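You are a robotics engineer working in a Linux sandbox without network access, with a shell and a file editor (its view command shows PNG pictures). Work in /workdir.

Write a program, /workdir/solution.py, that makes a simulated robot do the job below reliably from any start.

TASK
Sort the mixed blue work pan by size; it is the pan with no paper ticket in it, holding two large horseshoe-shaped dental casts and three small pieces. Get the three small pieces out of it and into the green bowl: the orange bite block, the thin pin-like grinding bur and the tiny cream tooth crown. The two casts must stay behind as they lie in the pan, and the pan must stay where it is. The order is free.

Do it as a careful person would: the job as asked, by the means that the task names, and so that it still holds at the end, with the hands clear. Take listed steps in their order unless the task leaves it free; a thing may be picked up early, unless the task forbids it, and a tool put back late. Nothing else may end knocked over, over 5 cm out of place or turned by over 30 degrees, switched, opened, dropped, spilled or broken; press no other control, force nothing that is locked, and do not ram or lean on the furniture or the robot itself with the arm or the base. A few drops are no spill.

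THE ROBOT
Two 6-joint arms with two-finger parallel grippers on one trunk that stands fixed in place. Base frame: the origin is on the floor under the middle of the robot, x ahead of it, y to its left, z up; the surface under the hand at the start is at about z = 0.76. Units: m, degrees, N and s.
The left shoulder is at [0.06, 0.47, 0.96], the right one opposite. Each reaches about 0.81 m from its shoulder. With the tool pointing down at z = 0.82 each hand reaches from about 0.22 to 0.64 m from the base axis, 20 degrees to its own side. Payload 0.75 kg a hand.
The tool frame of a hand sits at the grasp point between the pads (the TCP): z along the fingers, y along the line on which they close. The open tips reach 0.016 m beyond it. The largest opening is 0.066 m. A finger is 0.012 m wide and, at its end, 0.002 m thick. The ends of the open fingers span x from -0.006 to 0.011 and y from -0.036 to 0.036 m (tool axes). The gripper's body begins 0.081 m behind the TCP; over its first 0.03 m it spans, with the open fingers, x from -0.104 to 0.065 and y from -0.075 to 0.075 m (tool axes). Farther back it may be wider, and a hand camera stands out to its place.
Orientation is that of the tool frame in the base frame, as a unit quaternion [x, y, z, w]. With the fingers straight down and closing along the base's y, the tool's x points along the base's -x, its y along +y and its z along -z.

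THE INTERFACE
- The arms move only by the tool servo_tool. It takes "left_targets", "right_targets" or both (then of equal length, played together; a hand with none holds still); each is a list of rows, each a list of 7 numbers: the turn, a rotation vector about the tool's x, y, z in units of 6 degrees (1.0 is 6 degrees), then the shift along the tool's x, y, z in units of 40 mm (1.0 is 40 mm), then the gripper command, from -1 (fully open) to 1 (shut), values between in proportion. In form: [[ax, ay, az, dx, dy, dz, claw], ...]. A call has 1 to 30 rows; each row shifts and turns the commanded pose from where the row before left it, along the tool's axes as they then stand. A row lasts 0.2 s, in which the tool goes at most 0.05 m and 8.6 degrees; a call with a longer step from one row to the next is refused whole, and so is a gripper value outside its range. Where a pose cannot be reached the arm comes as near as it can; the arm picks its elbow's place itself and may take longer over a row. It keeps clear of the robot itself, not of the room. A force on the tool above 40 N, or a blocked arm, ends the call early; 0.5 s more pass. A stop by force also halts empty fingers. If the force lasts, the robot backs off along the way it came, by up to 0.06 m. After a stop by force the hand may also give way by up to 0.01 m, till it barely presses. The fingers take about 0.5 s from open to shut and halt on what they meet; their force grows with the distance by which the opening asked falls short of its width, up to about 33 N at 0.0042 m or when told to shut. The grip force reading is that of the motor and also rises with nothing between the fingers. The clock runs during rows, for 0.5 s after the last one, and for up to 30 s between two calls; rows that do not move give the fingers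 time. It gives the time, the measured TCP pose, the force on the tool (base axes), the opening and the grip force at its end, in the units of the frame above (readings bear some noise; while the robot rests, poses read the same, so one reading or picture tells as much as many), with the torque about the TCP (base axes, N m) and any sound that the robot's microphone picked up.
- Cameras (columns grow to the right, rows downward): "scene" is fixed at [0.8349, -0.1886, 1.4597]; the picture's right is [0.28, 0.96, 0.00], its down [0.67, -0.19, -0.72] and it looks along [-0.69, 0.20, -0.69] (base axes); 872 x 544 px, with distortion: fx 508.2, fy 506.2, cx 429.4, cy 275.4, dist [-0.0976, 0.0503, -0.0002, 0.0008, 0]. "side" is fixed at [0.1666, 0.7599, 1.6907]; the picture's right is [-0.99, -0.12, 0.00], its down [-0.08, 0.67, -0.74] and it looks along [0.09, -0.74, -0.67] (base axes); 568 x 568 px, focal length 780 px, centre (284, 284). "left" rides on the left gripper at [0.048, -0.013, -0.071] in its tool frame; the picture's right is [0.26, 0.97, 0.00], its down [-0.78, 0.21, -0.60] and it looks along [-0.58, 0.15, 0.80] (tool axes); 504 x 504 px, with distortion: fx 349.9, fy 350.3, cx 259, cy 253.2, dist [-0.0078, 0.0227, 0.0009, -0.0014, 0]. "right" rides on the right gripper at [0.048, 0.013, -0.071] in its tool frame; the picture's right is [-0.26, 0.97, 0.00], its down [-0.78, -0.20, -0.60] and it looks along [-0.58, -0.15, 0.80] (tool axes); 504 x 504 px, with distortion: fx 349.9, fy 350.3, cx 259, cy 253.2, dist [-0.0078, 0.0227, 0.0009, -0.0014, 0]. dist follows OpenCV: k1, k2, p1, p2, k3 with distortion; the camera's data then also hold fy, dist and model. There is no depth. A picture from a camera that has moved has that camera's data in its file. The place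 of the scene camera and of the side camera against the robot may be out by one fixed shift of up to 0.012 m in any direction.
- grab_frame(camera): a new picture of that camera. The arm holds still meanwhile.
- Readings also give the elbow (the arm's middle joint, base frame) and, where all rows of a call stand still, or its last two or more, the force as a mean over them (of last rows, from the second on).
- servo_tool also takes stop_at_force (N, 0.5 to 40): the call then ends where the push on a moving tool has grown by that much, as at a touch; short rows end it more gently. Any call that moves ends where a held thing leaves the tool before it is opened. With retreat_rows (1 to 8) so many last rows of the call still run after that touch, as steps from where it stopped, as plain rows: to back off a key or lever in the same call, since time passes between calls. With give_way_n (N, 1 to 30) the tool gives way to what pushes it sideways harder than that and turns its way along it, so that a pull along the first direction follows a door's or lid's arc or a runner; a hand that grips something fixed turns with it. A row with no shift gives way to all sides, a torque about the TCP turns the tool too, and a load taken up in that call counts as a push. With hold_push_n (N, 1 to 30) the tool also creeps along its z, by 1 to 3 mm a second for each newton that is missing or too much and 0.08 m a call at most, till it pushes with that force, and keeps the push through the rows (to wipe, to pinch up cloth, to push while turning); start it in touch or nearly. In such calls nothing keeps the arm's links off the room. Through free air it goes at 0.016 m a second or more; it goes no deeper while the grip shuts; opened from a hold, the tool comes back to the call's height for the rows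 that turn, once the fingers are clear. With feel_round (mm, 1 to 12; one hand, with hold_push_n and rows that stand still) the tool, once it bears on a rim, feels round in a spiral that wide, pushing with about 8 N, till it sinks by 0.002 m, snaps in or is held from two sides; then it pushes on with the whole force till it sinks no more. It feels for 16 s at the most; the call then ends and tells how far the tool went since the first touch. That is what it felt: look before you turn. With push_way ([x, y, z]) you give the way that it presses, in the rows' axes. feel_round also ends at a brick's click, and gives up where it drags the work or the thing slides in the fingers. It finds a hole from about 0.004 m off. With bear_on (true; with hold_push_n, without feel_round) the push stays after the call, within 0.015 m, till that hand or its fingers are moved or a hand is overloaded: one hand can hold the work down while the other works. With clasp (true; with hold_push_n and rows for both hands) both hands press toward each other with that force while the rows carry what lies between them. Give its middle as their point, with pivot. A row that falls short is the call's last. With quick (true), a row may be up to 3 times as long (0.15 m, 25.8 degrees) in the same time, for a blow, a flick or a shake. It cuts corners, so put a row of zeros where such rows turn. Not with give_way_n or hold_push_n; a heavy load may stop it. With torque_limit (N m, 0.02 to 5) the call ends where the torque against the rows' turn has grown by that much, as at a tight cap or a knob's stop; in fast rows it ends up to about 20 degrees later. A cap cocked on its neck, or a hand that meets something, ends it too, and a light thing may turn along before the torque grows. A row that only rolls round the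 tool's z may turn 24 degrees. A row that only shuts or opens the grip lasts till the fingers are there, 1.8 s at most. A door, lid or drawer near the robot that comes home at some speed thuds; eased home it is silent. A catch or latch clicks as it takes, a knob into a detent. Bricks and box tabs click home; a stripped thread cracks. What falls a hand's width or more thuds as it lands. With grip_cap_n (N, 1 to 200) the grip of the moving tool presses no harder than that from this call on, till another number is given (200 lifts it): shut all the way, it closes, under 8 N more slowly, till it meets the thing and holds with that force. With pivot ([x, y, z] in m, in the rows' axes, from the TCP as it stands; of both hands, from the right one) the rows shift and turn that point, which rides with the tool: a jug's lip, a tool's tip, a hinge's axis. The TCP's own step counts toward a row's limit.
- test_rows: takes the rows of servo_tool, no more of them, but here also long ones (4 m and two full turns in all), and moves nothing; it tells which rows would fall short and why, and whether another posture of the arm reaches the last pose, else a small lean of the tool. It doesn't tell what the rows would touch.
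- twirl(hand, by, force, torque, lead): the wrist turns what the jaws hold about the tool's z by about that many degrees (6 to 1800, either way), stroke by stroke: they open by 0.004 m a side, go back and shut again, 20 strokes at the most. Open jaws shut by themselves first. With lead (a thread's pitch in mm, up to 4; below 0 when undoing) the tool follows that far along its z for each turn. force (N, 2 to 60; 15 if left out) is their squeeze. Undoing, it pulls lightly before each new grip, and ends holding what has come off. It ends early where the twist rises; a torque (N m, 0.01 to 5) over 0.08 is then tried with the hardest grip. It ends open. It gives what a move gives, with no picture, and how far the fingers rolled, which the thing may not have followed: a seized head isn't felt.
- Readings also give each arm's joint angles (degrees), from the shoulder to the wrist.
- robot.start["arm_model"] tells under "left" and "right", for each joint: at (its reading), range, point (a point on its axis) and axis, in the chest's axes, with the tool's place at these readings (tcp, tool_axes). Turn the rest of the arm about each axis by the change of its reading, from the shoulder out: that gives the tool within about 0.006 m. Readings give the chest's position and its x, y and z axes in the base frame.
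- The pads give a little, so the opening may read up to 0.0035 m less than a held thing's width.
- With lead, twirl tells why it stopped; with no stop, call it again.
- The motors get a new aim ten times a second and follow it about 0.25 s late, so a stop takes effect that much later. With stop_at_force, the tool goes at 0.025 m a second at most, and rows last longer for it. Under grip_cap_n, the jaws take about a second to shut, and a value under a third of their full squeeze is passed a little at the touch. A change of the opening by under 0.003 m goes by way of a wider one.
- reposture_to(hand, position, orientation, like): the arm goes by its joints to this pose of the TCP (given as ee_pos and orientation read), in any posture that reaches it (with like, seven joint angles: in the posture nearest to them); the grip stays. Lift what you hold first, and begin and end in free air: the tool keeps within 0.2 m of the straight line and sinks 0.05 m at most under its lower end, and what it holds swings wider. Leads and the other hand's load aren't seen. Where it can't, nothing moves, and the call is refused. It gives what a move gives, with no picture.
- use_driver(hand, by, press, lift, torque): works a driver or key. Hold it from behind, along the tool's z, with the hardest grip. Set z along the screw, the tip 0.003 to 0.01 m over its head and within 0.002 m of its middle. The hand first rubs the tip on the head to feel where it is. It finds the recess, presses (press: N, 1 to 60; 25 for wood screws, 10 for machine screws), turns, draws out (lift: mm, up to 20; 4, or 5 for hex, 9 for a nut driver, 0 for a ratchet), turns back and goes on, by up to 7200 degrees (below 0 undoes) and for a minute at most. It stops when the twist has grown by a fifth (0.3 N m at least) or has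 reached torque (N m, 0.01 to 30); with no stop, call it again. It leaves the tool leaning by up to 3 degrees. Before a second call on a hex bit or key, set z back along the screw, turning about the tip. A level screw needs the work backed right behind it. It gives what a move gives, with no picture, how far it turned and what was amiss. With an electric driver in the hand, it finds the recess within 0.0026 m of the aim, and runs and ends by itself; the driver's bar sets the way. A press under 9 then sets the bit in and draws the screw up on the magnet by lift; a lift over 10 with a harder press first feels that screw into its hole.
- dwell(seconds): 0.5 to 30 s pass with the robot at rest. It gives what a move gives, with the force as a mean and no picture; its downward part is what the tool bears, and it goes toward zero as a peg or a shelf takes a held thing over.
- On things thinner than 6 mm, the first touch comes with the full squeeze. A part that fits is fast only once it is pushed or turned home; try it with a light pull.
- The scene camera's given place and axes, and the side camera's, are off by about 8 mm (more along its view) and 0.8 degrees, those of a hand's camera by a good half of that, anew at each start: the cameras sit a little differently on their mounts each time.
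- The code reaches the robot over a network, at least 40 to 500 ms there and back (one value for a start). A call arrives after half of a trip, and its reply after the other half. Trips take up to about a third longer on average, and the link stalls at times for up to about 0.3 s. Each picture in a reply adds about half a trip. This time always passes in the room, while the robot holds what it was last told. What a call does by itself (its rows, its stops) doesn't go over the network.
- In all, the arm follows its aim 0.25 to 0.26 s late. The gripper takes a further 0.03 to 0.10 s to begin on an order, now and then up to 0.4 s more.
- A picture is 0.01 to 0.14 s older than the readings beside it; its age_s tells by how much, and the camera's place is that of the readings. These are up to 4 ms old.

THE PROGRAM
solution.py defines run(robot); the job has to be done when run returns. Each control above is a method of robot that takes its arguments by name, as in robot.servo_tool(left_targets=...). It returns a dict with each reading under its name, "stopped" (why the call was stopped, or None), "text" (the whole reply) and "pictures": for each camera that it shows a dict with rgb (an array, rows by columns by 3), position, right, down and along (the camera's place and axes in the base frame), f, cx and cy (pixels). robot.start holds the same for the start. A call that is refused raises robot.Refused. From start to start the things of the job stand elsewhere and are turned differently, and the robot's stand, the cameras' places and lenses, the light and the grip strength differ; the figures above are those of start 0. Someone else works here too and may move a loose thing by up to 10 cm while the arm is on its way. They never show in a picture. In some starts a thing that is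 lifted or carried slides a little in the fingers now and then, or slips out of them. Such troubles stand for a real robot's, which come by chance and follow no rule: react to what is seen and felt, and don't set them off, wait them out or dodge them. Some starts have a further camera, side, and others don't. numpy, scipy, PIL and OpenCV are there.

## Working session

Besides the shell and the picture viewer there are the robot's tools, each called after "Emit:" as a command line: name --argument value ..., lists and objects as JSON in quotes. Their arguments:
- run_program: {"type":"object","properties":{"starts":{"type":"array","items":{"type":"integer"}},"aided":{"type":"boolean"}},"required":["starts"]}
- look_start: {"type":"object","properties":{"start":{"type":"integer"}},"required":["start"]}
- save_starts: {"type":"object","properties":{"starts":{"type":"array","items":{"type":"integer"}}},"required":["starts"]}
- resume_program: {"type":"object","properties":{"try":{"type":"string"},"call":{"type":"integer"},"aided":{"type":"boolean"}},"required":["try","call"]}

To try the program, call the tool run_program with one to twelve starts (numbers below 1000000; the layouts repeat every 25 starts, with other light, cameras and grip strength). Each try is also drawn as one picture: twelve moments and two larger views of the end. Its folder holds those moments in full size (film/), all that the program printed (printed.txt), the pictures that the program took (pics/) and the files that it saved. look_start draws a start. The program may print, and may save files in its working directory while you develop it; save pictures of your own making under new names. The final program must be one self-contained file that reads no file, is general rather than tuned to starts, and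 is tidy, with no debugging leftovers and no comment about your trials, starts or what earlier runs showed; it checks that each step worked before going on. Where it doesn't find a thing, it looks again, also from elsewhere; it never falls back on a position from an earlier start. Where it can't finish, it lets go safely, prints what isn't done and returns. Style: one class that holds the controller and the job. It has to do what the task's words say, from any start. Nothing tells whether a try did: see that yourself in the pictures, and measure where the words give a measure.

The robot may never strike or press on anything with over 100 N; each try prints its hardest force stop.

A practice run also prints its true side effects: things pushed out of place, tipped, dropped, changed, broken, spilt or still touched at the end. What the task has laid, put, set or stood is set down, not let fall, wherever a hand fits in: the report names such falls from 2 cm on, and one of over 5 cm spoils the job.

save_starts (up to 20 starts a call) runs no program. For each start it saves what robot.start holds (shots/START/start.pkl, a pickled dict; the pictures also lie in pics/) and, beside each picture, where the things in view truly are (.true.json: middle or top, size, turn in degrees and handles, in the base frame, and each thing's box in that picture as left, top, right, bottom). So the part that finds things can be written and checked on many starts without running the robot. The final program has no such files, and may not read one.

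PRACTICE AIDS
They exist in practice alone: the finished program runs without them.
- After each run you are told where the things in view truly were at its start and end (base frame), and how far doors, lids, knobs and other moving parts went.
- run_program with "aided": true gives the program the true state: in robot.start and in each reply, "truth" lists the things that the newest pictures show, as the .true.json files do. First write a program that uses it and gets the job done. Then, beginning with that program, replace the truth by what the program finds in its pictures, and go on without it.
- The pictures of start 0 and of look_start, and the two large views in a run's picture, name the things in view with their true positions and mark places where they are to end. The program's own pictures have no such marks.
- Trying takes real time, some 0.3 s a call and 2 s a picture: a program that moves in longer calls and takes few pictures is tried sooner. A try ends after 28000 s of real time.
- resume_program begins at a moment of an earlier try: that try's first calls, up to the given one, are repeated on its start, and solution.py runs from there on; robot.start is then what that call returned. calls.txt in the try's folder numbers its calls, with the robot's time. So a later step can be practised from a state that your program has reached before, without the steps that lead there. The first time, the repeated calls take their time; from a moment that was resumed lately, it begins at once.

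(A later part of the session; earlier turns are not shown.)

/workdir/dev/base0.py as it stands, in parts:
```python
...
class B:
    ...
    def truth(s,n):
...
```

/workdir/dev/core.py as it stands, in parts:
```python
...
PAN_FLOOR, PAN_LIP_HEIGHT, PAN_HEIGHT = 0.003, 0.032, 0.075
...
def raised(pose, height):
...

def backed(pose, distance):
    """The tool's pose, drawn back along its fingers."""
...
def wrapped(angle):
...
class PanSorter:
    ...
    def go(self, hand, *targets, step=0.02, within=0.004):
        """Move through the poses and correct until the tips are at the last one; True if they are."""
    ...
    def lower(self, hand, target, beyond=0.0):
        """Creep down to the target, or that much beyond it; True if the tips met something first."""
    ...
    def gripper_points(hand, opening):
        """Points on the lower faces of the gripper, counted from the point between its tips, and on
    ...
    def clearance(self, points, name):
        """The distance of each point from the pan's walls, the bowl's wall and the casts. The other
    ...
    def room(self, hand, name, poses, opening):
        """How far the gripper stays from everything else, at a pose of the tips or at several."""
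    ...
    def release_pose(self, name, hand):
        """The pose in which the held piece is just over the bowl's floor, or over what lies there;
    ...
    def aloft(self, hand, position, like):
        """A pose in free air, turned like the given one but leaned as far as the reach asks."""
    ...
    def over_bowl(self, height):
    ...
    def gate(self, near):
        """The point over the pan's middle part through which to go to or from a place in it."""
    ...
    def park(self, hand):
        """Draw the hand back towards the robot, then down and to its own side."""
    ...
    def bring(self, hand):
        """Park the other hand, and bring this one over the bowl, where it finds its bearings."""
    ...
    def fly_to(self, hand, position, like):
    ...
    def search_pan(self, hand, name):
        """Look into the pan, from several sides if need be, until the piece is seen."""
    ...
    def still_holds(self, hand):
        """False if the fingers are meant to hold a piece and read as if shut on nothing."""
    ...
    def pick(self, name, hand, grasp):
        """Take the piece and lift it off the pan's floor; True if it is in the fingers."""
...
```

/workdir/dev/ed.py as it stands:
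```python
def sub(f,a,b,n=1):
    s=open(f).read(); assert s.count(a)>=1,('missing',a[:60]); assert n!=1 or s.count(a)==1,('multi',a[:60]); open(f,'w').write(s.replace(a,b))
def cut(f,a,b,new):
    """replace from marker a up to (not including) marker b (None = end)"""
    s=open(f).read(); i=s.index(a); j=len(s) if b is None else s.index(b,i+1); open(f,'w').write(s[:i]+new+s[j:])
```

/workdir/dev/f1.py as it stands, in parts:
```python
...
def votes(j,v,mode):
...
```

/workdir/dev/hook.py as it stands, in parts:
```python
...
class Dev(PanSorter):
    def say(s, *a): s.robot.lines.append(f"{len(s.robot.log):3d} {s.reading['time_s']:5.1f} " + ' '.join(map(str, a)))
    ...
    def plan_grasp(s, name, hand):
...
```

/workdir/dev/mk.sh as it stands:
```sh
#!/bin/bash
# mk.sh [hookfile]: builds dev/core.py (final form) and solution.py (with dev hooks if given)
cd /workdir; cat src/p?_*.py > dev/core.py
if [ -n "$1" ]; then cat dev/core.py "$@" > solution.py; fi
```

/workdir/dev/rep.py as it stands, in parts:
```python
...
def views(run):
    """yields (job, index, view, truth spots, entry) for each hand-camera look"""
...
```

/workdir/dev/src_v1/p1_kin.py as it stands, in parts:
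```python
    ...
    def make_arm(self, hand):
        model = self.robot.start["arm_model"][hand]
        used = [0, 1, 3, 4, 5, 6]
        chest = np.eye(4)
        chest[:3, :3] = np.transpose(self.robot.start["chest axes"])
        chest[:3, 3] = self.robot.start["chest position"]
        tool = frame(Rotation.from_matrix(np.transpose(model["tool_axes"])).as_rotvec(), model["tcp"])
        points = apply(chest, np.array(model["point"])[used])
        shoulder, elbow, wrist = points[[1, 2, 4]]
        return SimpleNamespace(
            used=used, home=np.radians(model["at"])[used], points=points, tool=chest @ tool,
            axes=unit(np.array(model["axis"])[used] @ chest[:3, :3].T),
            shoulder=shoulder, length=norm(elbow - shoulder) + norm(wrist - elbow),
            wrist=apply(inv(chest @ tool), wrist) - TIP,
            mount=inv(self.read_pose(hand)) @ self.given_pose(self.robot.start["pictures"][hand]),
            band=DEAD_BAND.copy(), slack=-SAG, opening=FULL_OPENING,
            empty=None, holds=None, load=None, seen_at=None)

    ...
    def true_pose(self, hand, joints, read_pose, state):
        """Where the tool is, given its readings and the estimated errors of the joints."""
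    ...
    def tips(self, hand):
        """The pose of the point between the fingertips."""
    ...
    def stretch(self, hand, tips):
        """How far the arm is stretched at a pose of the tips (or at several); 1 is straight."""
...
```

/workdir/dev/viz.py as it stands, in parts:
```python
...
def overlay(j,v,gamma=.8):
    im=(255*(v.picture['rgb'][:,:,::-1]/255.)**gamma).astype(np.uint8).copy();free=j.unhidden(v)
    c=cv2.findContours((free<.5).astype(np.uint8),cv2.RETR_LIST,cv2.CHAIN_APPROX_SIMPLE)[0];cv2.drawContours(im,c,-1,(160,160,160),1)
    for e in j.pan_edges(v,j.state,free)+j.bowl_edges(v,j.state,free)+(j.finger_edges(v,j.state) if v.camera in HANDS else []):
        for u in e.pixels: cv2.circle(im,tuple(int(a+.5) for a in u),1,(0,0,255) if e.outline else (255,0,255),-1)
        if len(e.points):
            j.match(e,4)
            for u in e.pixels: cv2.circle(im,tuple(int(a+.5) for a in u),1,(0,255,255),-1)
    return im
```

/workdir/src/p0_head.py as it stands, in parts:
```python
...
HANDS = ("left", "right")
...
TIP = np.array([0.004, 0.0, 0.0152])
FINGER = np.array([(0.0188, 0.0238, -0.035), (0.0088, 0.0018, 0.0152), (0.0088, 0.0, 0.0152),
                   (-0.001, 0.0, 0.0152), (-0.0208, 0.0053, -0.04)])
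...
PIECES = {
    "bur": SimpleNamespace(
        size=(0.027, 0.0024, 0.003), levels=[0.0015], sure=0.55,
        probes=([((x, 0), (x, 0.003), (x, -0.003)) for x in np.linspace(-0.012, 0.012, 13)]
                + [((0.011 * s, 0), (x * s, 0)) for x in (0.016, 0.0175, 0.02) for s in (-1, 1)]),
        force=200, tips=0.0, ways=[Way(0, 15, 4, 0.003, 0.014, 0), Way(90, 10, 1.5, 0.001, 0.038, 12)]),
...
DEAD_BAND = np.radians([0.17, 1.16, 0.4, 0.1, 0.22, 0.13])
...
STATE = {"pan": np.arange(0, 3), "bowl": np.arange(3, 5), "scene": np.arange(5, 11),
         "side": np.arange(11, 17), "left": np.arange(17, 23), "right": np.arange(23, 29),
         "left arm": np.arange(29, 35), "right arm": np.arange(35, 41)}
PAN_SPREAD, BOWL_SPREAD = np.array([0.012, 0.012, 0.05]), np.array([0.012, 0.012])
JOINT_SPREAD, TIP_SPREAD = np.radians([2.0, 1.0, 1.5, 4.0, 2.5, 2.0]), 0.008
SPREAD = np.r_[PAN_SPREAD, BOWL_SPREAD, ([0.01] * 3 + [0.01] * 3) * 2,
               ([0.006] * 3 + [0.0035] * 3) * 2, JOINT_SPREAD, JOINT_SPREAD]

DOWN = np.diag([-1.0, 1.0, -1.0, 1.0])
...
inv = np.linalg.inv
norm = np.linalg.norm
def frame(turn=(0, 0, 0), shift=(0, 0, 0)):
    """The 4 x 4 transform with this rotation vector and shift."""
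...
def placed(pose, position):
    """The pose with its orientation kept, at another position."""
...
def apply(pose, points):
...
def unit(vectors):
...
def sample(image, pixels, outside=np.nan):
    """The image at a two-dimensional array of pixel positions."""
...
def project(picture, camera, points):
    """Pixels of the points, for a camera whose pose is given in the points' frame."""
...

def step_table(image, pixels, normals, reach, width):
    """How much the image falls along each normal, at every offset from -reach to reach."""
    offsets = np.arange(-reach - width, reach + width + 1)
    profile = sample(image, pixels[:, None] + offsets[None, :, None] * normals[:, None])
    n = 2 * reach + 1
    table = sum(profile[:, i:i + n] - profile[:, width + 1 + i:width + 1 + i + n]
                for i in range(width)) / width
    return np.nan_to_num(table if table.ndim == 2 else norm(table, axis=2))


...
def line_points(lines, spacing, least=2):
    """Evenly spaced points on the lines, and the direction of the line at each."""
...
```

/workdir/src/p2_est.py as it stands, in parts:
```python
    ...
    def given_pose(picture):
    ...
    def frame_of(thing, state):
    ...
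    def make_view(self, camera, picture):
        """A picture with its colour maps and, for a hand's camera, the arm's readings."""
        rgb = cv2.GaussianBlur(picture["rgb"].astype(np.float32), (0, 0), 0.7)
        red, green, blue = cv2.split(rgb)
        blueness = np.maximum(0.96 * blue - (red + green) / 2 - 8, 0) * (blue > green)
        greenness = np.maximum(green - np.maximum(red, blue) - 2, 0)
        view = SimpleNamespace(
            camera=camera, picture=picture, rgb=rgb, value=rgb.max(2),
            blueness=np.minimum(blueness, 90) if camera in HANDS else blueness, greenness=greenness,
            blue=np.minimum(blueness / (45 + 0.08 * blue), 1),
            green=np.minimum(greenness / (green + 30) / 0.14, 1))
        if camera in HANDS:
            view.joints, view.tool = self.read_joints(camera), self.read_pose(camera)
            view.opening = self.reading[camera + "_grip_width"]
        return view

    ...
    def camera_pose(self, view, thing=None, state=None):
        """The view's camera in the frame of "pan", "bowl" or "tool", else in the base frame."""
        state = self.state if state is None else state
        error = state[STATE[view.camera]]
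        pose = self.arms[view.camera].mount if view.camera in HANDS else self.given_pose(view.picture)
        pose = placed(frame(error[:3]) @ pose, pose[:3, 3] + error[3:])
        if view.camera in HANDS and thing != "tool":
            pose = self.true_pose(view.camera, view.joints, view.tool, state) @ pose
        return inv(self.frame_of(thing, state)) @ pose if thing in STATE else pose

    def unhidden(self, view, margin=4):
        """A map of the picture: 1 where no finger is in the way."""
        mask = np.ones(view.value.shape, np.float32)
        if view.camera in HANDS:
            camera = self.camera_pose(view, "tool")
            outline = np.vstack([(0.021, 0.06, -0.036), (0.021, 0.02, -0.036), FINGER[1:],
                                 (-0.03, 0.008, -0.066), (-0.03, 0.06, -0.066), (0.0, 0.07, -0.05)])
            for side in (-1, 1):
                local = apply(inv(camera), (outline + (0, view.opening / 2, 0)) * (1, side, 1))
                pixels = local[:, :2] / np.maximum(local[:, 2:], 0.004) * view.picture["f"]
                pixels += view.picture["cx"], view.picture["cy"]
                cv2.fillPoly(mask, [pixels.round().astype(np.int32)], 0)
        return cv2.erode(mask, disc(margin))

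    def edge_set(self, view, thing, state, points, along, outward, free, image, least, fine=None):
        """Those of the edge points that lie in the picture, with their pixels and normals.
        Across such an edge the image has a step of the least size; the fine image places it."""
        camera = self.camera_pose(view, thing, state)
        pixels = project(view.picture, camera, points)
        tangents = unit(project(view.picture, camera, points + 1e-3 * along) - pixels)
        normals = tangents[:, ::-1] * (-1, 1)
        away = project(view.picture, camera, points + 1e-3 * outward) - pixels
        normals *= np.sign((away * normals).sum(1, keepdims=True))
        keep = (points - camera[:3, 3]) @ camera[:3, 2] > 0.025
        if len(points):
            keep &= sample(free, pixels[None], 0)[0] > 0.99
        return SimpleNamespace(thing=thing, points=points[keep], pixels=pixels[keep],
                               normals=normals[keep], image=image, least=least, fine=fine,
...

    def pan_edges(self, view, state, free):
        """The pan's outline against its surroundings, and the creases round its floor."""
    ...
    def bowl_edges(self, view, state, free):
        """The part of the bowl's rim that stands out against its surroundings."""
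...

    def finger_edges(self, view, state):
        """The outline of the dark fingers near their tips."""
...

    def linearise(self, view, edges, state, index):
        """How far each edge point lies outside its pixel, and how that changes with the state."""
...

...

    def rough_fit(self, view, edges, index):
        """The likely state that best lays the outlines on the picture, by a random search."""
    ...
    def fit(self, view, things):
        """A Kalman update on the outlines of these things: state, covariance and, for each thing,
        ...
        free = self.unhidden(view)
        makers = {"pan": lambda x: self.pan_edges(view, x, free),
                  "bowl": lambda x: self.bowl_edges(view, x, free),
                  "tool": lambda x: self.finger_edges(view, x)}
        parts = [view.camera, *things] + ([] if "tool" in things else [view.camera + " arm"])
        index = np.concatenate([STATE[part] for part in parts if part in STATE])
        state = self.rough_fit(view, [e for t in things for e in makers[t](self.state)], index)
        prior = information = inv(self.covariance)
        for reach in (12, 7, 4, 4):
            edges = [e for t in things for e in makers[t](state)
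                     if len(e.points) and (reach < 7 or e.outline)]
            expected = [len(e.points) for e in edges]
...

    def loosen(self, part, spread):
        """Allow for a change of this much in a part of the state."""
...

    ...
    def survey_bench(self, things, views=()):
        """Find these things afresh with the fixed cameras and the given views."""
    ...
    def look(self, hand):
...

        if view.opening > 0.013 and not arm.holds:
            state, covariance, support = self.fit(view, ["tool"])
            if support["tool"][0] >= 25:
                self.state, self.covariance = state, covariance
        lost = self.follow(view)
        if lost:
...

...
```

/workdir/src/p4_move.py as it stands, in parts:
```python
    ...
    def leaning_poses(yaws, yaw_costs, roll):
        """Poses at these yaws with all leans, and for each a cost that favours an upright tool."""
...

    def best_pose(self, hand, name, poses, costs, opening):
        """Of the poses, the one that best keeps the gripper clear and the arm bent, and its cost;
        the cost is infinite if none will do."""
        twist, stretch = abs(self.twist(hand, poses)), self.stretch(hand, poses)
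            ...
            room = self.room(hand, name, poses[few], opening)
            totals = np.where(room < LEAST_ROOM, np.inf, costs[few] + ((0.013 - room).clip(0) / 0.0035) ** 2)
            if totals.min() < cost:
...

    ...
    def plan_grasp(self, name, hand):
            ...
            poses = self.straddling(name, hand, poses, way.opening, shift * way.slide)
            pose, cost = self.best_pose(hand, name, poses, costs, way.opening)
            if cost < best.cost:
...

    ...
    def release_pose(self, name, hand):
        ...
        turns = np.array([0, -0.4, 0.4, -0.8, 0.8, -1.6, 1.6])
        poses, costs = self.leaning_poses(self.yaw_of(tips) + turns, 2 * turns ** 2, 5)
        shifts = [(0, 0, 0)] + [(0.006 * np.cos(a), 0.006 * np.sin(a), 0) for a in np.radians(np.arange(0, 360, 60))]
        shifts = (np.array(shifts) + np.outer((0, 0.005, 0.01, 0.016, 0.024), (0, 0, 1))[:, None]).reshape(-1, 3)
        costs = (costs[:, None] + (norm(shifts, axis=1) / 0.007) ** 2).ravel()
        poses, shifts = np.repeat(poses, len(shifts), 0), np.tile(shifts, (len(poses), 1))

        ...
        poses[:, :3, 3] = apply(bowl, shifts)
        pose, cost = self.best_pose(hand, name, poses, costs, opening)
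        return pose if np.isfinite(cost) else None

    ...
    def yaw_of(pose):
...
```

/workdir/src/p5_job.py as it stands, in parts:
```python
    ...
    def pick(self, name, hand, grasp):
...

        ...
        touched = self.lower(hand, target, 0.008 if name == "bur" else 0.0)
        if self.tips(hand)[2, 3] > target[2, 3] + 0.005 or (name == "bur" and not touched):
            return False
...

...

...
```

```bash
cd /workdir; export OMP_NUM_THREADS=1; python - <<'E'
import sys; sys.path.insert(0,'dev')
from ed import *
f='src/p0_head.py'
sub(f,"([0.006] * 3 + [0.0035] * 3) * 2, JOINT_SPREAD, JOINT_SPREAD]","""([0.006] * 3 + [MOUNT_SPREAD] * 3) * 2, JOINT_SPREAD, JOINT_SPREAD]

# The shifts of a hand's camera on its mount that are tried against the outline of the fingers.
MOUNT_SHIFTS = 0.0007 * np.array([cell for cell in product(range(-21, 22), repeat=3) if np.dot(cell, cell) < 450])""")
sub(f,"JOINT_SPREAD, TIP_SPREAD = np.radians([2.0, 1.0, 1.5, 4.0, 2.5, 2.0]), 0.008","JOINT_SPREAD, TIP_SPREAD, MOUNT_SPREAD = np.radians([2.0, 1.0, 1.5, 4.0, 2.5, 2.0]), 0.008, 0.0004")
sub('src/p1_kin.py',"            band=DEAD_BAND.copy(),","            mount_votes=-0.15 * (norm(MOUNT_SHIFTS, axis=1) / 0.0035) ** 2, mount_shift=np.zeros(3),\n            band=DEAD_BAND.copy(),")
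f='src/p2_est.py'
sub(f,'''        pose = self.arms[view.camera].mount if view.camera in HANDS else self.given_pose(view.picture)
        pose = placed(frame(error[:3]) @ pose, pose[:3, 3] + error[3:])
        if view.camera in HANDS and thing != "tool":
            pose = self.true_pose(view.camera, view.joints, view.tool, state) @ pose
''','''        if view.camera in HANDS:
            pose = frame(error[:3], TIP) @ frame(shift=error[3:] - TIP) @ self.arms[view.camera].mount
            if thing != "tool":
                pose = self.true_pose(view.camera, view.joints, view.tool, state) @ pose
        else:
            pose = self.given_pose(view.picture)
            pose = placed(frame(error[:3]) @ pose, pose[:3, 3] + error[3:])
''')
cut(f,'    def finger_edges','    def linearise','')
sub(f,'''        makers = {"pan": lambda x: self.pan_edges(view, x, free),
                  "bowl": lambda x: self.bowl_edges(view, x, free),
                  "tool": lambda x: self.finger_edges(view, x)}
        parts = [view.camera, *things] + ([] if "tool" in things else [view.camera + " arm"])
        index = np.concatenate([STATE[part] for part in parts if part in STATE])
        state = self.rough_fit(view, [e for t in things for e in makers[t](self.state)], index)
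''','''        makers = [{"pan": self.pan_edges, "bowl": self.bowl_edges}[thing] for thing in things]
        index = np.concatenate([STATE[part] for part in (view.camera, view.camera + " arm", *things) if part in STATE])
        state = self.rough_fit(view, [e for make in makers for e in make(view, self.state, free)], index)
''')
sub(f,'''            edges = [e for t in things for e in makers[t](state)
                     if len(e.points) and (reach < 7 or e.outline)]''','''            edges = [e for make in makers for e in make(view, state, free)
                     if len(e.points) and (reach < 7 or e.outline)]''')
sub(f,'''        if view.opening > 0.013 and not arm.holds:
            state, covariance, support = self.fit(view, ["tool"])
            if support["tool"][0] >= 25:
                self.state, self.covariance = state, covariance
''','''        if view.opening > 0.013 and not arm.holds:
            self.fit_mount(view)
''')
sub(f,'    def loosen(','''    def fit_mount(self, view):
        """Find how the hand's camera sits, from the outline of the dark fingers in all views so far."""
        arm = self.arms[view.camera]
        a, b, c, d, e = FINGER + (0, view.opening / 2, 0)
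        lines = [(b + 0.04 * (a - b), b + 0.6 * (a - b)), (c + 0.1 * (d - c), c + 0.9 * (d - c)),
                 (d + 0.05 * (e - d), d + 0.55 * (e - d))]
        points, along = line_points(lines, 0.003)
        points, along, outward = (np.vstack([x, x * (1, -1, 1)]) for x in (points, along, points - (a + c + e) / 3))
        normals = outward_normals(view.picture, arm.mount, points, along, outward)[:, None]
        image = 2 * view.rgb.max(2) - view.rgb.min(2)
        steps = []
        for shifts in np.array_split(MOUNT_SHIFTS, 4):
            pixels = project(view.picture, arm.mount, points[:, None] - shifts)
            steps.append(np.nan_to_num(sample(image, pixels + 2 * normals) - sample(image, pixels - 2 * normals)))
        steps = np.hstack(steps)
        arm.mount_votes = votes = arm.mount_votes + (steps / (abs(steps) + 60)).sum(0)

        near = norm(MOUNT_SHIFTS - MOUNT_SHIFTS[votes.argmax()], axis=1) < 0.003
        weights = near * (votes - votes.max() + 0.1 * abs(votes.max())).clip(0) ** 2
        shift = weights @ MOUNT_SHIFTS / weights.sum()
        gain = self.covariance[:, STATE[view.camera][3:]] / MOUNT_SPREAD ** 2
        self.state, arm.mount_shift = self.state + gain @ (shift - arm.mount_shift), shift

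    def loosen(''')
sub(f,'''        tangents = unit(project(view.picture, camera, points + 1e-3 * along) - pixels)
        normals = tangents[:, ::-1] * (-1, 1)
        away = project(view.picture, camera, points + 1e-3 * outward) - pixels
        normals *= np.sign((away * normals).sum(1, keepdims=True))
''','''        normals = outward_normals(view.picture, camera, points, along, outward)
''')
sub(f,"camera=camera, picture=picture, rgb=rgb, value=rgb.max(2),","camera=camera, picture=picture, rgb=rgb,")
sub(f,"np.ones(view.value.shape, np.float32)","np.ones_like(view.blue)")
sub('src/p0_head.py','def step_table(','''def outward_normals(picture, camera, points, along, outward):
    """The normals, in the picture, of edges that run along and face outward at the points."""
    pixels, ahead, away = (project(picture, camera, points + 1e-3 * step) for step in (0, along, outward))
    normals = unit(ahead - pixels)[:, ::-1] * (-1, 1)
    return normals * np.sign(((away - pixels) * normals).sum(1, keepdims=True))


def step_table(''')
sub('dev/viz.py',"+(j.finger_edges(v,j.state) if v.camera in HANDS else [])","")
sub('src/p5_job.py','''        if self.tips(hand)[2, 3] > target[2, 3] + 0.005 or (name == "bur" and not touched):''','''        if self.tips(hand)[2, 3] > target[2, 3] + 0.0075 - piece.tips or (name == "bur" and not touched):''')
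E
dev/mk.sh; cat > /tmp/x.py <<'E'
import sys; sys.path.insert(0,'dev')
from rep import *
np.set_printoptions(precision=1,suppress=True,linewidth=200)
for j,i,v,S,e in views('011_start6'):
    if i==31:
        h='left'; j.arms[h].load=np.array(list(product((-.5,.5),(-.5,.5),(0,-1))))*PIECES['bur'].size
        p=j.release_pose('bur',h); B=j.frame_of('bowl',j.state); print((inv(B)@p)[:3,3]*1e3,Rotation.from_matrix(p[:3,:3]@DOWN[:3,:3]).as_euler('ZYX',degrees=True),j.room(h,'bur',p,.011),j.stretch(h,p))
        for pitch in (-20,-10,0,10,20):
            q=B@frame((0,np.radians(pitch),0),(0,0,.006))@DOWN; P=j.gripper_points(h,.011); c=j.clearance(apply(q,P),'bur'); print(pitch,c.min()*1e3,(P[c.argmin()]+TIP)*1e3)
E
python /tmp/x.py
```

```text
[-0.1 -0.  16.2] [ 0.3  5.  -0. ] 0.010054833508523485 0.740441746506866
-20 -2.055467459930946 [ 24.8 -37.5 -56.8]
-10 -2.8153486644224013 [ 52.   1. -62.]
0 0.15595559314569157 [ 62. -13. -62.]
10 -0.2086551572175535 [-25.2 -40.8 -64.8]
20 -2.422149007108597 [-20.3 -34.2 -48.8]
```

```bash
cd /workdir; export OMP_NUM_THREADS=1; python - <<'E'
import sys; sys.path.insert(0,'dev')
from ed import *
f='src/p4_move.py'
sub(f,"def best_pose(self, hand, name, poses, costs, opening):","def best_pose(self, hand, name, poses, costs, opening, ample):")
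sub(f,'''        """Of the poses, the one that best keeps the gripper clear and the arm bent, and its cost;
        the cost is infinite if none will do."""''','''        """Of the poses, the one that best keeps the arm bent and ample room round the gripper, and
        its cost; the cost is infinite if none will do."""''')
sub(f,"((0.013 - room).clip(0) / 0.0035) ** 2","((ample - room).clip(0) / 0.0035) ** 2")
sub(f,"self.best_pose(hand, name, poses, costs, way.opening)","self.best_pose(hand, name, poses, costs, way.opening, 0.013)")
sub(f,"self.best_pose(hand, name, poses, costs, opening)","self.best_pose(hand, name, poses, costs, opening, 0.009)")
cut(f,"        shifts = [(0, 0, 0)] + [(0.006","        poses, shifts = np.repeat","""        shifts = np.array(list(product(*[(0, -0.005, 0.005, -0.01, 0.01)] * 2, (0, 0.004, 0.009, 0.015, 0.024))))
        costs = (costs[:, None] + ((shifts / (0.012, 0.012, 0.005)) ** 2).sum(1)).ravel()
""")
sub(f,"poses, costs = self.leaning_poses(self.yaw_of(tips) + turns, 2 * turns ** 2, 5)","poses, costs = self.leaning_poses(self.yaw_of(tips) + turns, 2 * turns ** 2, 5)\n        poses, costs = poses[costs < 6], costs[costs < 6]")
E
dev/mk.sh; cat > /tmp/x.py <<'E'
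import sys,time; sys.path.insert(0,'dev')
from rep import *
np.set_printoptions(precision=1,suppress=True,linewidth=200)
for run in ('011_start6','011_start8'):
  for j,i,v,S,e in views(run):
    h=v.camera; n=e['holds'][h]
    if n:
      for w in ([None,.048] if n=='bite block' else [None]):
        t0=time.time(); j.reading=dict(j.reading); sz=np.array(PIECES[n].size)
        if w: j.reading[h+'_grip_width']=w; sz=sz[[1,0,2]]
        j.arms[h].load=np.array(list(product((-.5,.5),(-.5,.5),(0,-1))))*sz+(0,0,PIECES[n].tips)
        p=j.release_pose(n,h); B=j.frame_of('bowl',j.state); print(n,w,(inv(B)@p)[:3,3]*1e3,Rotation.from_matrix(p[:3,:3]@DOWN[:3,:3]).as_euler('ZYX',degrees=True),'room %.1f st %.2f t %.1f'%(j.room(h,n,p,j.reading[h+'_grip_width']+.01)*1e3,j.stretch(h,p),time.time()-t0))
E
python /tmp/x.py
```

```text
bur None [-5.1 -0.  10.2] [ 0.3  5.  -0. ] room 7.1 st 0.74 t 0.5
crown None [-5.2  5.2 10.9] [-45.   5.   0.] room 6.8 st 0.75 t 0.3
bite block None [ 0.  -5.3 20.2] [-87.7  -5.    0. ] room 7.0 st 0.71 t 0.3
bite block 0.048 [ 5.2  5.1 29.2] [-64.7   0.    5. ] room 2.7 st 0.73 t 3.4
bur None [ 5.1 -0.1 10.2] [157.2   5.    0. ] room 6.8 st 0.86 t 0.4
crown None [-0.1 -5.2 14.9] [67.5  5.   0. ] room 8.0 st 0.89 t 0.3
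bite block None [-0.   5.3 20.2] [94.2 -5.   0. ] room 7.0 st 0.84 t 0.3
bite block 0.048 [ 5.2 -5.1 29.2] [71.3  0.  -5. ] room 2.7 st 0.86 t 2.5
```

```bash
cd /workdir; export OMP_NUM_THREADS=1; cat > dev/hook_shuffle.py <<'E'

# ---- practice harness: pick a piece and put it back elsewhere in the pan, again and again ----
def h_put(s, name, hand, place, dyaw):
    arm = s.arms[hand]; like = s.tips(hand); pan = s.frame_of('pan', s.state); op = s.reading[hand + '_grip_width'] + .008
    poses, costs = s.leaning_poses(s.yaw_of(like) + dyaw + np.radians(np.arange(0, 360, 30)), 3 * wrapped(np.radians(np.arange(0, 360, 30))) ** 2, 3)
    pts = np.vstack([arm.load, s.gripper_points(hand, op)[:12]])
    for share in (1, .8, .6, .4, .2, 0):
        p = np.array([0, .05]) * (1 - share) + share * np.array(place)
        poses[:, :3, 3] = apply(pan, (*p, PAN_FLOOR + .001)); poses[:, 2, 3] -= (poses[:, 2, :3] @ pts.T).min(1)
        ok = s.clearance(arm.load @ np.swapaxes(poses[:, :3, :3], 1, 2) + poses[:, None, :3, 3], name).min(1) > .004
        pose, cost = s.best_pose(hand, name, poses, np.where(ok, costs, np.inf), op, .008)
        if cost < 12: break
    s.go(hand, s.aloft(hand, s.gate(like[:3, 3]), like), within=.008)
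    s.fly_to(hand, s.gate(pose[:3, 3]), pose)
    if not s.still_holds(hand): return False
    s.go(hand, backed(pose, .04), raised(pose, .012), step=.015)
    if not s.still_holds(hand): return False
    s.lower(hand, pose); arm.holds = None; s.grip(hand, op); s.go(hand, backed(pose, .03), step=.01, within=.008)
    return True
def h_sort(s):
    rng = np.random.default_rng(int(abs(s.reading['left_ee_pos'][0]) * 1e4) + SEED); R = s.results = []
    for hand in HANDS: s.park(hand)
    s.survey_bench(['pan', 'bowl']); gate = placed(DOWN, s.gate(s.over_bowl(0)))
    s.bring(min(HANDS, key=lambda hand: s.stretch(hand, gate))); fails = 0
    for k in range(CYCLES):
        name = WHICH[k % len(WHICH)]; s.variant = k % VARIANTS
        if fails >= 4: break
        fails += 1
        if not s.search_pan(s.working_hand, name): R.append(f'{name[:2]}:unseen'); continue
        grasps = {hand: s.plan_grasp(name, hand) for hand in HANDS}
        hand = min(HANDS, key=lambda hand: grasps[hand].cost + 4 * (hand != s.working_hand))
        if not np.isfinite(grasps[hand].cost): R.append(f'{name[:2]}:noplan'); continue
        if hand != s.working_hand: s.bring(hand); s.search_pan(hand, name); grasps[hand] = s.plan_grasp(name, hand)
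        g = grasps[hand]; p0 = np.array(s.robot.truth['blue work pan']['centre']); n0 = len(s.robot.log)
        ok = s.pick(name, hand, g); w = s.reading[hand + '_grip_width']; s.robot.grab_frame(camera='scene') if TRUTHPIC else 0
        d = norm(np.array(s.robot.truth['blue work pan']['centre']) - p0) * 1e3
        res = 'F' if not ok else 'ok' if s.still_holds(hand) and h_put(s, name, hand, PLACE(name, rng), rng.uniform(-1, 1) * YAW) else 'LOST'
        s.arms[hand].holds = None; fails *= res != 'ok'
        R.append(f"{name[:2]}{s.variant}{hand[0]}c{g.cost:.0f}:{res}" + (f'@{n0}' if res != 'ok' else '') + (f' pan{d:.0f}' if d > 4.5 else ''))
        s.say('RESULT', R[-1])
Dev.sort = h_sort
_run = run
def run(robot):
    _run(robot); print(' '.join(Dev.last.results))
_init = Dev.__init__
def _i(s, r): _init(s, r); Dev.last = s
Dev.__init__ = _i
E
cat > dev/cfg.py <<'E'
SEED=0; CYCLES=24; WHICH=['bur']; VARIANTS=2; TRUTHPIC=False; YAW=.6
PLACE=lambda name,rng: (rng.uniform(-.03,.03),rng.uniform(.045,.065))
_grip=Dev.grip
def grip(s,hand,opening,force=200):
    if opening==0 and 'pick' in [f.name for f in traceback.extract_stack()] and s.variant==1: _grip(s,hand,0,6)
    return _grip(s,hand,opening,force)
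Dev.grip=grip
E
sed -i "s/l\[10:50\] for l in spy.lines if .*\]\[:8\])/l[10:70] for l in spy.lines if 'False' in l and l[10] != ' ' and 'LOWER' not in l or 'STOP' in l or 'TRUTH' in l or 'SOUND' in l][:6])/" dev/hook.py
dev/mk.sh dev/hook.py dev/hook_shuffle.py dev/cfg.py
```

```text
(no output)
```

Emit:
run_program --starts '[11,13,17]' --aided true

```text
start 11: the program ran to its end; ended at 1329 s after 693 calls; force stops 0; side effects: none; picture: runs/012_start11/film.png
truly, at the start (base frame, m): bite block middle [0.406, 0.04, 0.769], turned -90.0 degrees; green mixing bowl middle [0.262, 0.08, 0.803], turned -90.0 degrees; grinding bur middle [0.392, 0.095, 0.764], turned -90.0 degrees; porcelain crown middle [0.405, 0.14, 0.768], turned -90.0 degrees; dental cast middle [0.375, -0.079, 0.777], turned 61.0 degrees; dental cast middle [0.439, -0.025, 0.777], turned -79.0 degrees; lamp head middle [0.423, 0.24, 1.257], turned to -0.0 degrees (shut 0.0, open 35.0); lamp button middle [0.407, 0.2, 1.302], slid to -0.0 (shut 0.0, open 0.003); blue work pan middle [0.405, 0.04, 0.797], turned 0.0 degrees; blue spatula middle [0.558, -0.055, 0.771], turned 26.0 degrees; paper tissue middle [0.545, -0.042, 0.768]; lid middle [0.509, 0.272, 0.82], turned -115.0 degrees; locking tweezers leaf middle [0.468, -0.255, 0.768], turned to 4.5 degrees (shut 0.0, open 4.0); syringe plunger middle [0.468, 0.235, 0.767], slid to -0.0 (shut 0.0, open 0.045); locking tweezers middle [0.464, -0.252, 0.761], turned 89.0 degrees; paper tissue middle [0.57, -0.057, 0.769]
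truly, at the end (base frame, m): bite block middle [0.425, 0.02, 0.769], turned -97.0 degrees; green mixing bowl middle [0.262, 0.08, 0.803], turned -90.0 degrees; grinding bur middle [0.462, 0.063, 0.765], turned 111.0 degrees; porcelain crown middle [0.444, 0.119, 0.768], turned -93.0 degrees; dental cast middle [0.386, -0.094, 0.777], turned 55.0 degrees; dental cast middle [0.456, -0.049, 0.777], turned -86.0 degrees; pink flask lid middle [0.388, -0.543, 0.975], turned -90.0 degrees; pink flask middle [0.388, -0.543, 0.866], turned -90.0 degrees; powder jar lid middle [0.488, -0.344, 0.84], turned to 128.0 degrees (shut 0.0, open 170.0); glaze syringe middle [0.466, 0.314, 0.767], turned 91.0 degrees; syringe cap middle [0.464, 0.364, 0.767], turned 91.0 degrees; tweezers slide lock middle [0.467, -0.314, 0.765], slid to 0.0 (shut 0.0, open 0.08); orange lid middle [0.497, -0.463, 0.889], turned -90.0 degrees; lid middle [0.509, 0.272, 0.82], turned -115.0 degrees; syringe plunger middle [0.468, 0.235, 0.767], slid to -0.0 (shut 0.0, open 0.045); ceramic-tipped tweezers leaf middle [0.485, 0.312, 0.767], turned to 4.5 degrees (shut 0.0, open 4.0)
truly, parts that move: lamp head turns from 0 (shut) to 35 (open) degrees: -0 at the start, -0 to -0 on the way, -0 at the end; lamp button slides from 0 (shut) to 3 (open) mm: -0 at the start, -0 to -0 on the way, -0 at the end; locking tweezers leaf turns from 0 (shut) to 4 (open) degrees: 4.5 at the start, 4.5 to 4.5 on the way, 4.5 at the end; syringe plunger slides from 0 (shut) to 45 (open) mm: -0 at the start, -0 to -0 on the way, -0 at the end; ceramic-tipped tweezers leaf turns from 0 (shut) to 4 (open) degrees: 4.5 at the start, 4.5 to 4.5 on the way, 4.5 at the end; powder jar lid turns from 0 (shut) to 170 (open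) degrees: 128 at the start, 128 to 128 on the way, 128 at the end; tweezers slide lock slides from 0 (shut) to 80 (open) mm: 0 at the start, 0 to 0 on the way, 0 at the end
Not in the bowl: bur, crown, bite block
t 1329.2 calls 693 ['PICK bur left -> False', 'PICK bur left -> False', 'LINE_UP bur left -> False', 'PICK bur left -> False', 'PICK bur left -> False', 'PICK bur left -> False']
bu0lc0:ok bu1lc1:ok bu0lc0:F@80 bu1lc1:F@104 bu0lc1:ok bu1lc1:F@162 bu0lc4:ok bu1lc6:LOST@209 pan5 bu:noplan bu1lc4:ok pan8 bu0lc0:F@275 bu1lc13:ok bu0lc0:ok pan7 bu1lc0:F@362 bu0lc0:F@384 pan7 bu1lc2:ok bu0lc0:ok pan5 bu1lc0:F@479 bu0lc0:ok bu1lc1:ok bu0lc0:ok bu1lc2:ok pan5 bu0lc1:ok bu1lc1:F@671

start 13: the program ran to its end; ended at 1561 s after 851 calls; force stops 0; side effects: none; picture: runs/012_start13/film.png
truly, at the start (base frame, m): bite block middle [0.456, -0.06, 0.769], turned -90.0 degrees; green mixing bowl middle [0.312, -0.02, 0.803], turned -90.0 degrees; grinding bur middle [0.442, -0.005, 0.764], turned -90.0 degrees; porcelain crown middle [0.455, 0.04, 0.768], turned -90.0 degrees; dental cast middle [0.425, -0.179, 0.777], turned 61.0 degrees; dental cast middle [0.489, -0.125, 0.777], turned -79.0 degrees; lamp head middle [0.473, 0.14, 1.257], turned to -0.0 degrees (shut 0.0, open 35.0); lamp button middle [0.457, 0.1, 1.302], slid to -0.0 (shut 0.0, open 0.003); blue work pan middle [0.455, -0.06, 0.797], turned 0.0 degrees; paper tissue middle [0.595, -0.142, 0.768]; blue spatula middle [0.608, -0.155, 0.771], turned 26.0 degrees; paper tissue middle [0.62, -0.157, 0.769]; locking tweezers leaf middle [0.518, -0.355, 0.768], turned to 4.5 degrees (shut 0.0, open 4.0); glass slab middle [0.622, -0.148, 0.763], turned -97.0 degrees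; locking tweezers middle [0.514, -0.352, 0.761], turned 89.0 degrees; lid middle [0.559, 0.172, 0.82], turned -115.0 degrees
truly, at the end (base frame, m): bite block middle [0.453, -0.058, 0.769], turned -91.0 degrees; green mixing bowl middle [0.311, -0.02, 0.803], turned -90.0 degrees; grinding bur middle [0.476, 0.007, 0.764], turned -167.0 degrees; porcelain crown middle [0.458, 0.039, 0.768], turned -84.0 degrees; dental cast middle [0.426, -0.179, 0.777], turned 61.0 degrees; dental cast middle [0.488, -0.126, 0.777], turned -78.0 degrees; locking tweezers leaf middle [0.518, -0.355, 0.768], turned to 4.5 degrees (shut 0.0, open 4.0); locking tweezers middle [0.514, -0.352, 0.761], turned 89.0 degrees; powder jar lid middle [0.538, -0.444, 0.84], turned to 128.0 degrees (shut 0.0, open 170.0); syringe cap middle [0.519, 0.272, 0.767], turned 86.0 degrees; tweezers slide lock middle [0.517, -0.414, 0.765], slid to 0.0 (shut 0.0, open 0.08); stone die middle [0.533, 0.4, 0.773], turned -70.0 degrees; glaze syringe middle [0.515, 0.222, 0.767], turned 86.0 degrees; powder spoon middle [0.558, -0.424, 0.819], turned -81.0 degrees; porcelain powder jar middle [0.556, -0.41, 0.79], turned -160.0 degrees; ceramic-tipped tweezers leaf middle [0.535, 0.212, 0.767], turned to 4.5 degrees (shut 0.0, open 4.0)
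truly, parts that move: lamp head turns from 0 (shut) to 35 (open) degrees: -0 at the start, -0 to -0 on the way, -0 at the end; lamp button slides from 0 (shut) to 3 (open) mm: -0 at the start, -0 to -0 on the way, -0 at the end; locking tweezers leaf turns from 0 (shut) to 4 (open) degrees: 4.5 at the start, 4.5 to 4.5 on the way, 4.5 at the end; syringe plunger slides from 0 (shut) to 45 (open) mm: -0 at the start, -0 to -0 on the way, -0 at the end; ceramic-tipped tweezers leaf turns from 0 (shut) to 4 (open) degrees: 4.5 at the start, 4.5 to 4.5 on the way, 4.5 at the end; tweezers slide lock slides from 0 (shut) to 80 (open) mm: 0 at the start, 0 to 0 on the way, 0 at the end; powder jar lid turns from 0 (shut) to 170 (open) degrees: 128 at the start, 128 to 128 on the way, 128 at the end
Not in the bowl: bur, crown, bite block
t 1561.4 calls 851 ['STOP stopped in row 3 (left hand): the held thing left the t']
bu0rc6:ok pan5 bu1rc4:ok bu0rc2:ok pan5 bu1rc3:ok bu0rc3:ok bu1rc4:ok bu0rc4:ok bu1rc3:ok pan5 bu0rc3:ok bu1rc4:ok bu0lc2:LOST@391 bu1lc1:ok bu0lc2:ok pan5 bu1lc3:ok bu0lc3:ok bu1lc1:ok bu0lc2:ok pan5 bu1lc2:ok bu0lc2:ok bu1lc2:ok bu0lc2:ok bu1lc2:ok pan5 bu0lc5:ok pan5 bu1lc4:ok

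start 17: the program ran to its end; ended at 1404 s after 743 calls; force stops 0; side effects: pan was pushed out of place; pan was to be left alone; picture: runs/012_start17/film.png
truly, at the start (base frame, m): bite block middle [0.406, -0.01, 0.769], turned -90.0 degrees; green mixing bowl middle [0.262, 0.03, 0.803], turned -90.0 degrees; grinding bur middle [0.392, 0.045, 0.764], turned -90.0 degrees; porcelain crown middle [0.405, 0.09, 0.768], turned -90.0 degrees; dental cast middle [0.375, -0.129, 0.777], turned 61.0 degrees; dental cast middle [0.439, -0.075, 0.777], turned -79.0 degrees; lamp head middle [0.423, 0.19, 1.257], turned to -0.0 degrees (shut 0.0, open 35.0); lamp button middle [0.407, 0.15, 1.302], slid to -0.0 (shut 0.0, open 0.003); blue work pan middle [0.405, -0.01, 0.797], turned 0.0 degrees; lid middle [0.509, 0.222, 0.82], turned -115.0 degrees; syringe plunger middle [0.468, 0.185, 0.767], slid to -0.0 (shut 0.0, open 0.045); glaze syringe middle [0.466, 0.263, 0.767], turned 91.0 degrees; thinner bottle middle [0.509, 0.222, 0.792], turned -115.0 degrees; ceramic-tipped tweezers leaf middle [0.485, 0.262, 0.767], turned to 4.5 degrees (shut 0.0, open 4.0); ceramic-tipped tweezers middle [0.489, 0.258, 0.761], turned -90.0 degrees; syringe cap middle [0.464, 0.314, 0.767], turned 91.0 degrees
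truly, at the end (base frame, m): bite block middle [0.429, -0.064, 0.769], turned -97.0 degrees; green mixing bowl middle [0.262, 0.03, 0.803], turned -90.0 degrees; grinding bur middle [0.416, -0.006, 0.765], turned 11.0 degrees; porcelain crown middle [0.445, 0.026, 0.768], turned -87.0 degrees; dental cast middle [0.384, -0.18, 0.777], turned 54.0 degrees; dental cast middle [0.455, -0.133, 0.777], turned -87.0 degrees; syringe cap middle [0.464, 0.314, 0.767], turned 91.0 degrees; powder jar lid middle [0.488, -0.394, 0.84], turned to 128.0 degrees (shut 0.0, open 170.0); glaze syringe middle [0.466, 0.263, 0.767], turned 91.0 degrees; locking tweezers leaf middle [0.469, -0.328, 0.768], turned to 4.5 degrees (shut 0.0, open 4.0); pink flask lid middle [0.388, -0.593, 0.975], turned -90.0 degrees; locking tweezers middle [0.465, -0.326, 0.761], turned 93.0 degrees; tweezers slide lock middle [0.472, -0.388, 0.765], slid to 0.0 (shut 0.0, open 0.08); ceramic-tipped tweezers leaf middle [0.485, 0.262, 0.767], turned to 4.5 degrees (shut 0.0, open 4.0); pink flask middle [0.388, -0.593, 0.866], turned -90.0 degrees; powder spoon middle [0.508, -0.374, 0.819], turned -81.0 degrees
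truly, parts that move: lamp head turns from 0 (shut) to 35 (open) degrees: -0 at the start, -0 to -0 on the way, -0 at the end; lamp button slides from 0 (shut) to 3 (open) mm: -0 at the start, -0 to -0 on the way, -0 at the end; syringe plunger slides from 0 (shut) to 45 (open) mm: -0 at the start, -0 to -0 on the way, -0 at the end; ceramic-tipped tweezers leaf turns from 0 (shut) to 4 (open) degrees: 4.5 at the start, 4.5 to 4.5 on the way, 4.5 at the end; locking tweezers leaf turns from 0 (shut) to 4 (open) degrees: 4.5 at the start, 4.5 to 4.5 on the way, 4.5 at the end; powder jar lid turns from 0 (shut) to 170 (open) degrees: 128 at the start, 128 to 128 on the way, 128 at the end; tweezers slide lock slides from 0 (shut) to 80 (open) mm: 0 at the start, 0 to 0 on the way, 0 at the end
Not in the bowl: bur, crown, bite block
t 1404.2 calls 743 ['PICK bur left -> False', 'PICK bur left -> False', 'PICK bur left -> False']
bu0lc0:ok bu1lc1:F@45 bu0lc1:ok bu1lc1:F@97 bu0lc1:ok pan6 bu1lc0:ok pan5 bu0lc1:ok bu1lc0:ok bu0lc0:ok bu1lc0:ok bu0lc1:ok pan6 bu1lc2:F@334 bu0lc2:ok bu1lc2:ok bu0lc5:ok bu1lc3:ok pan6 bu0lc2:ok pan5 bu1lc2:ok pan5 bu0lc4:F@553 bu1lc3:F@575 bu0lc3:ok pan7 bu1lc3:ok pan5 bu0lc2:ok bu1lc1:ok
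```

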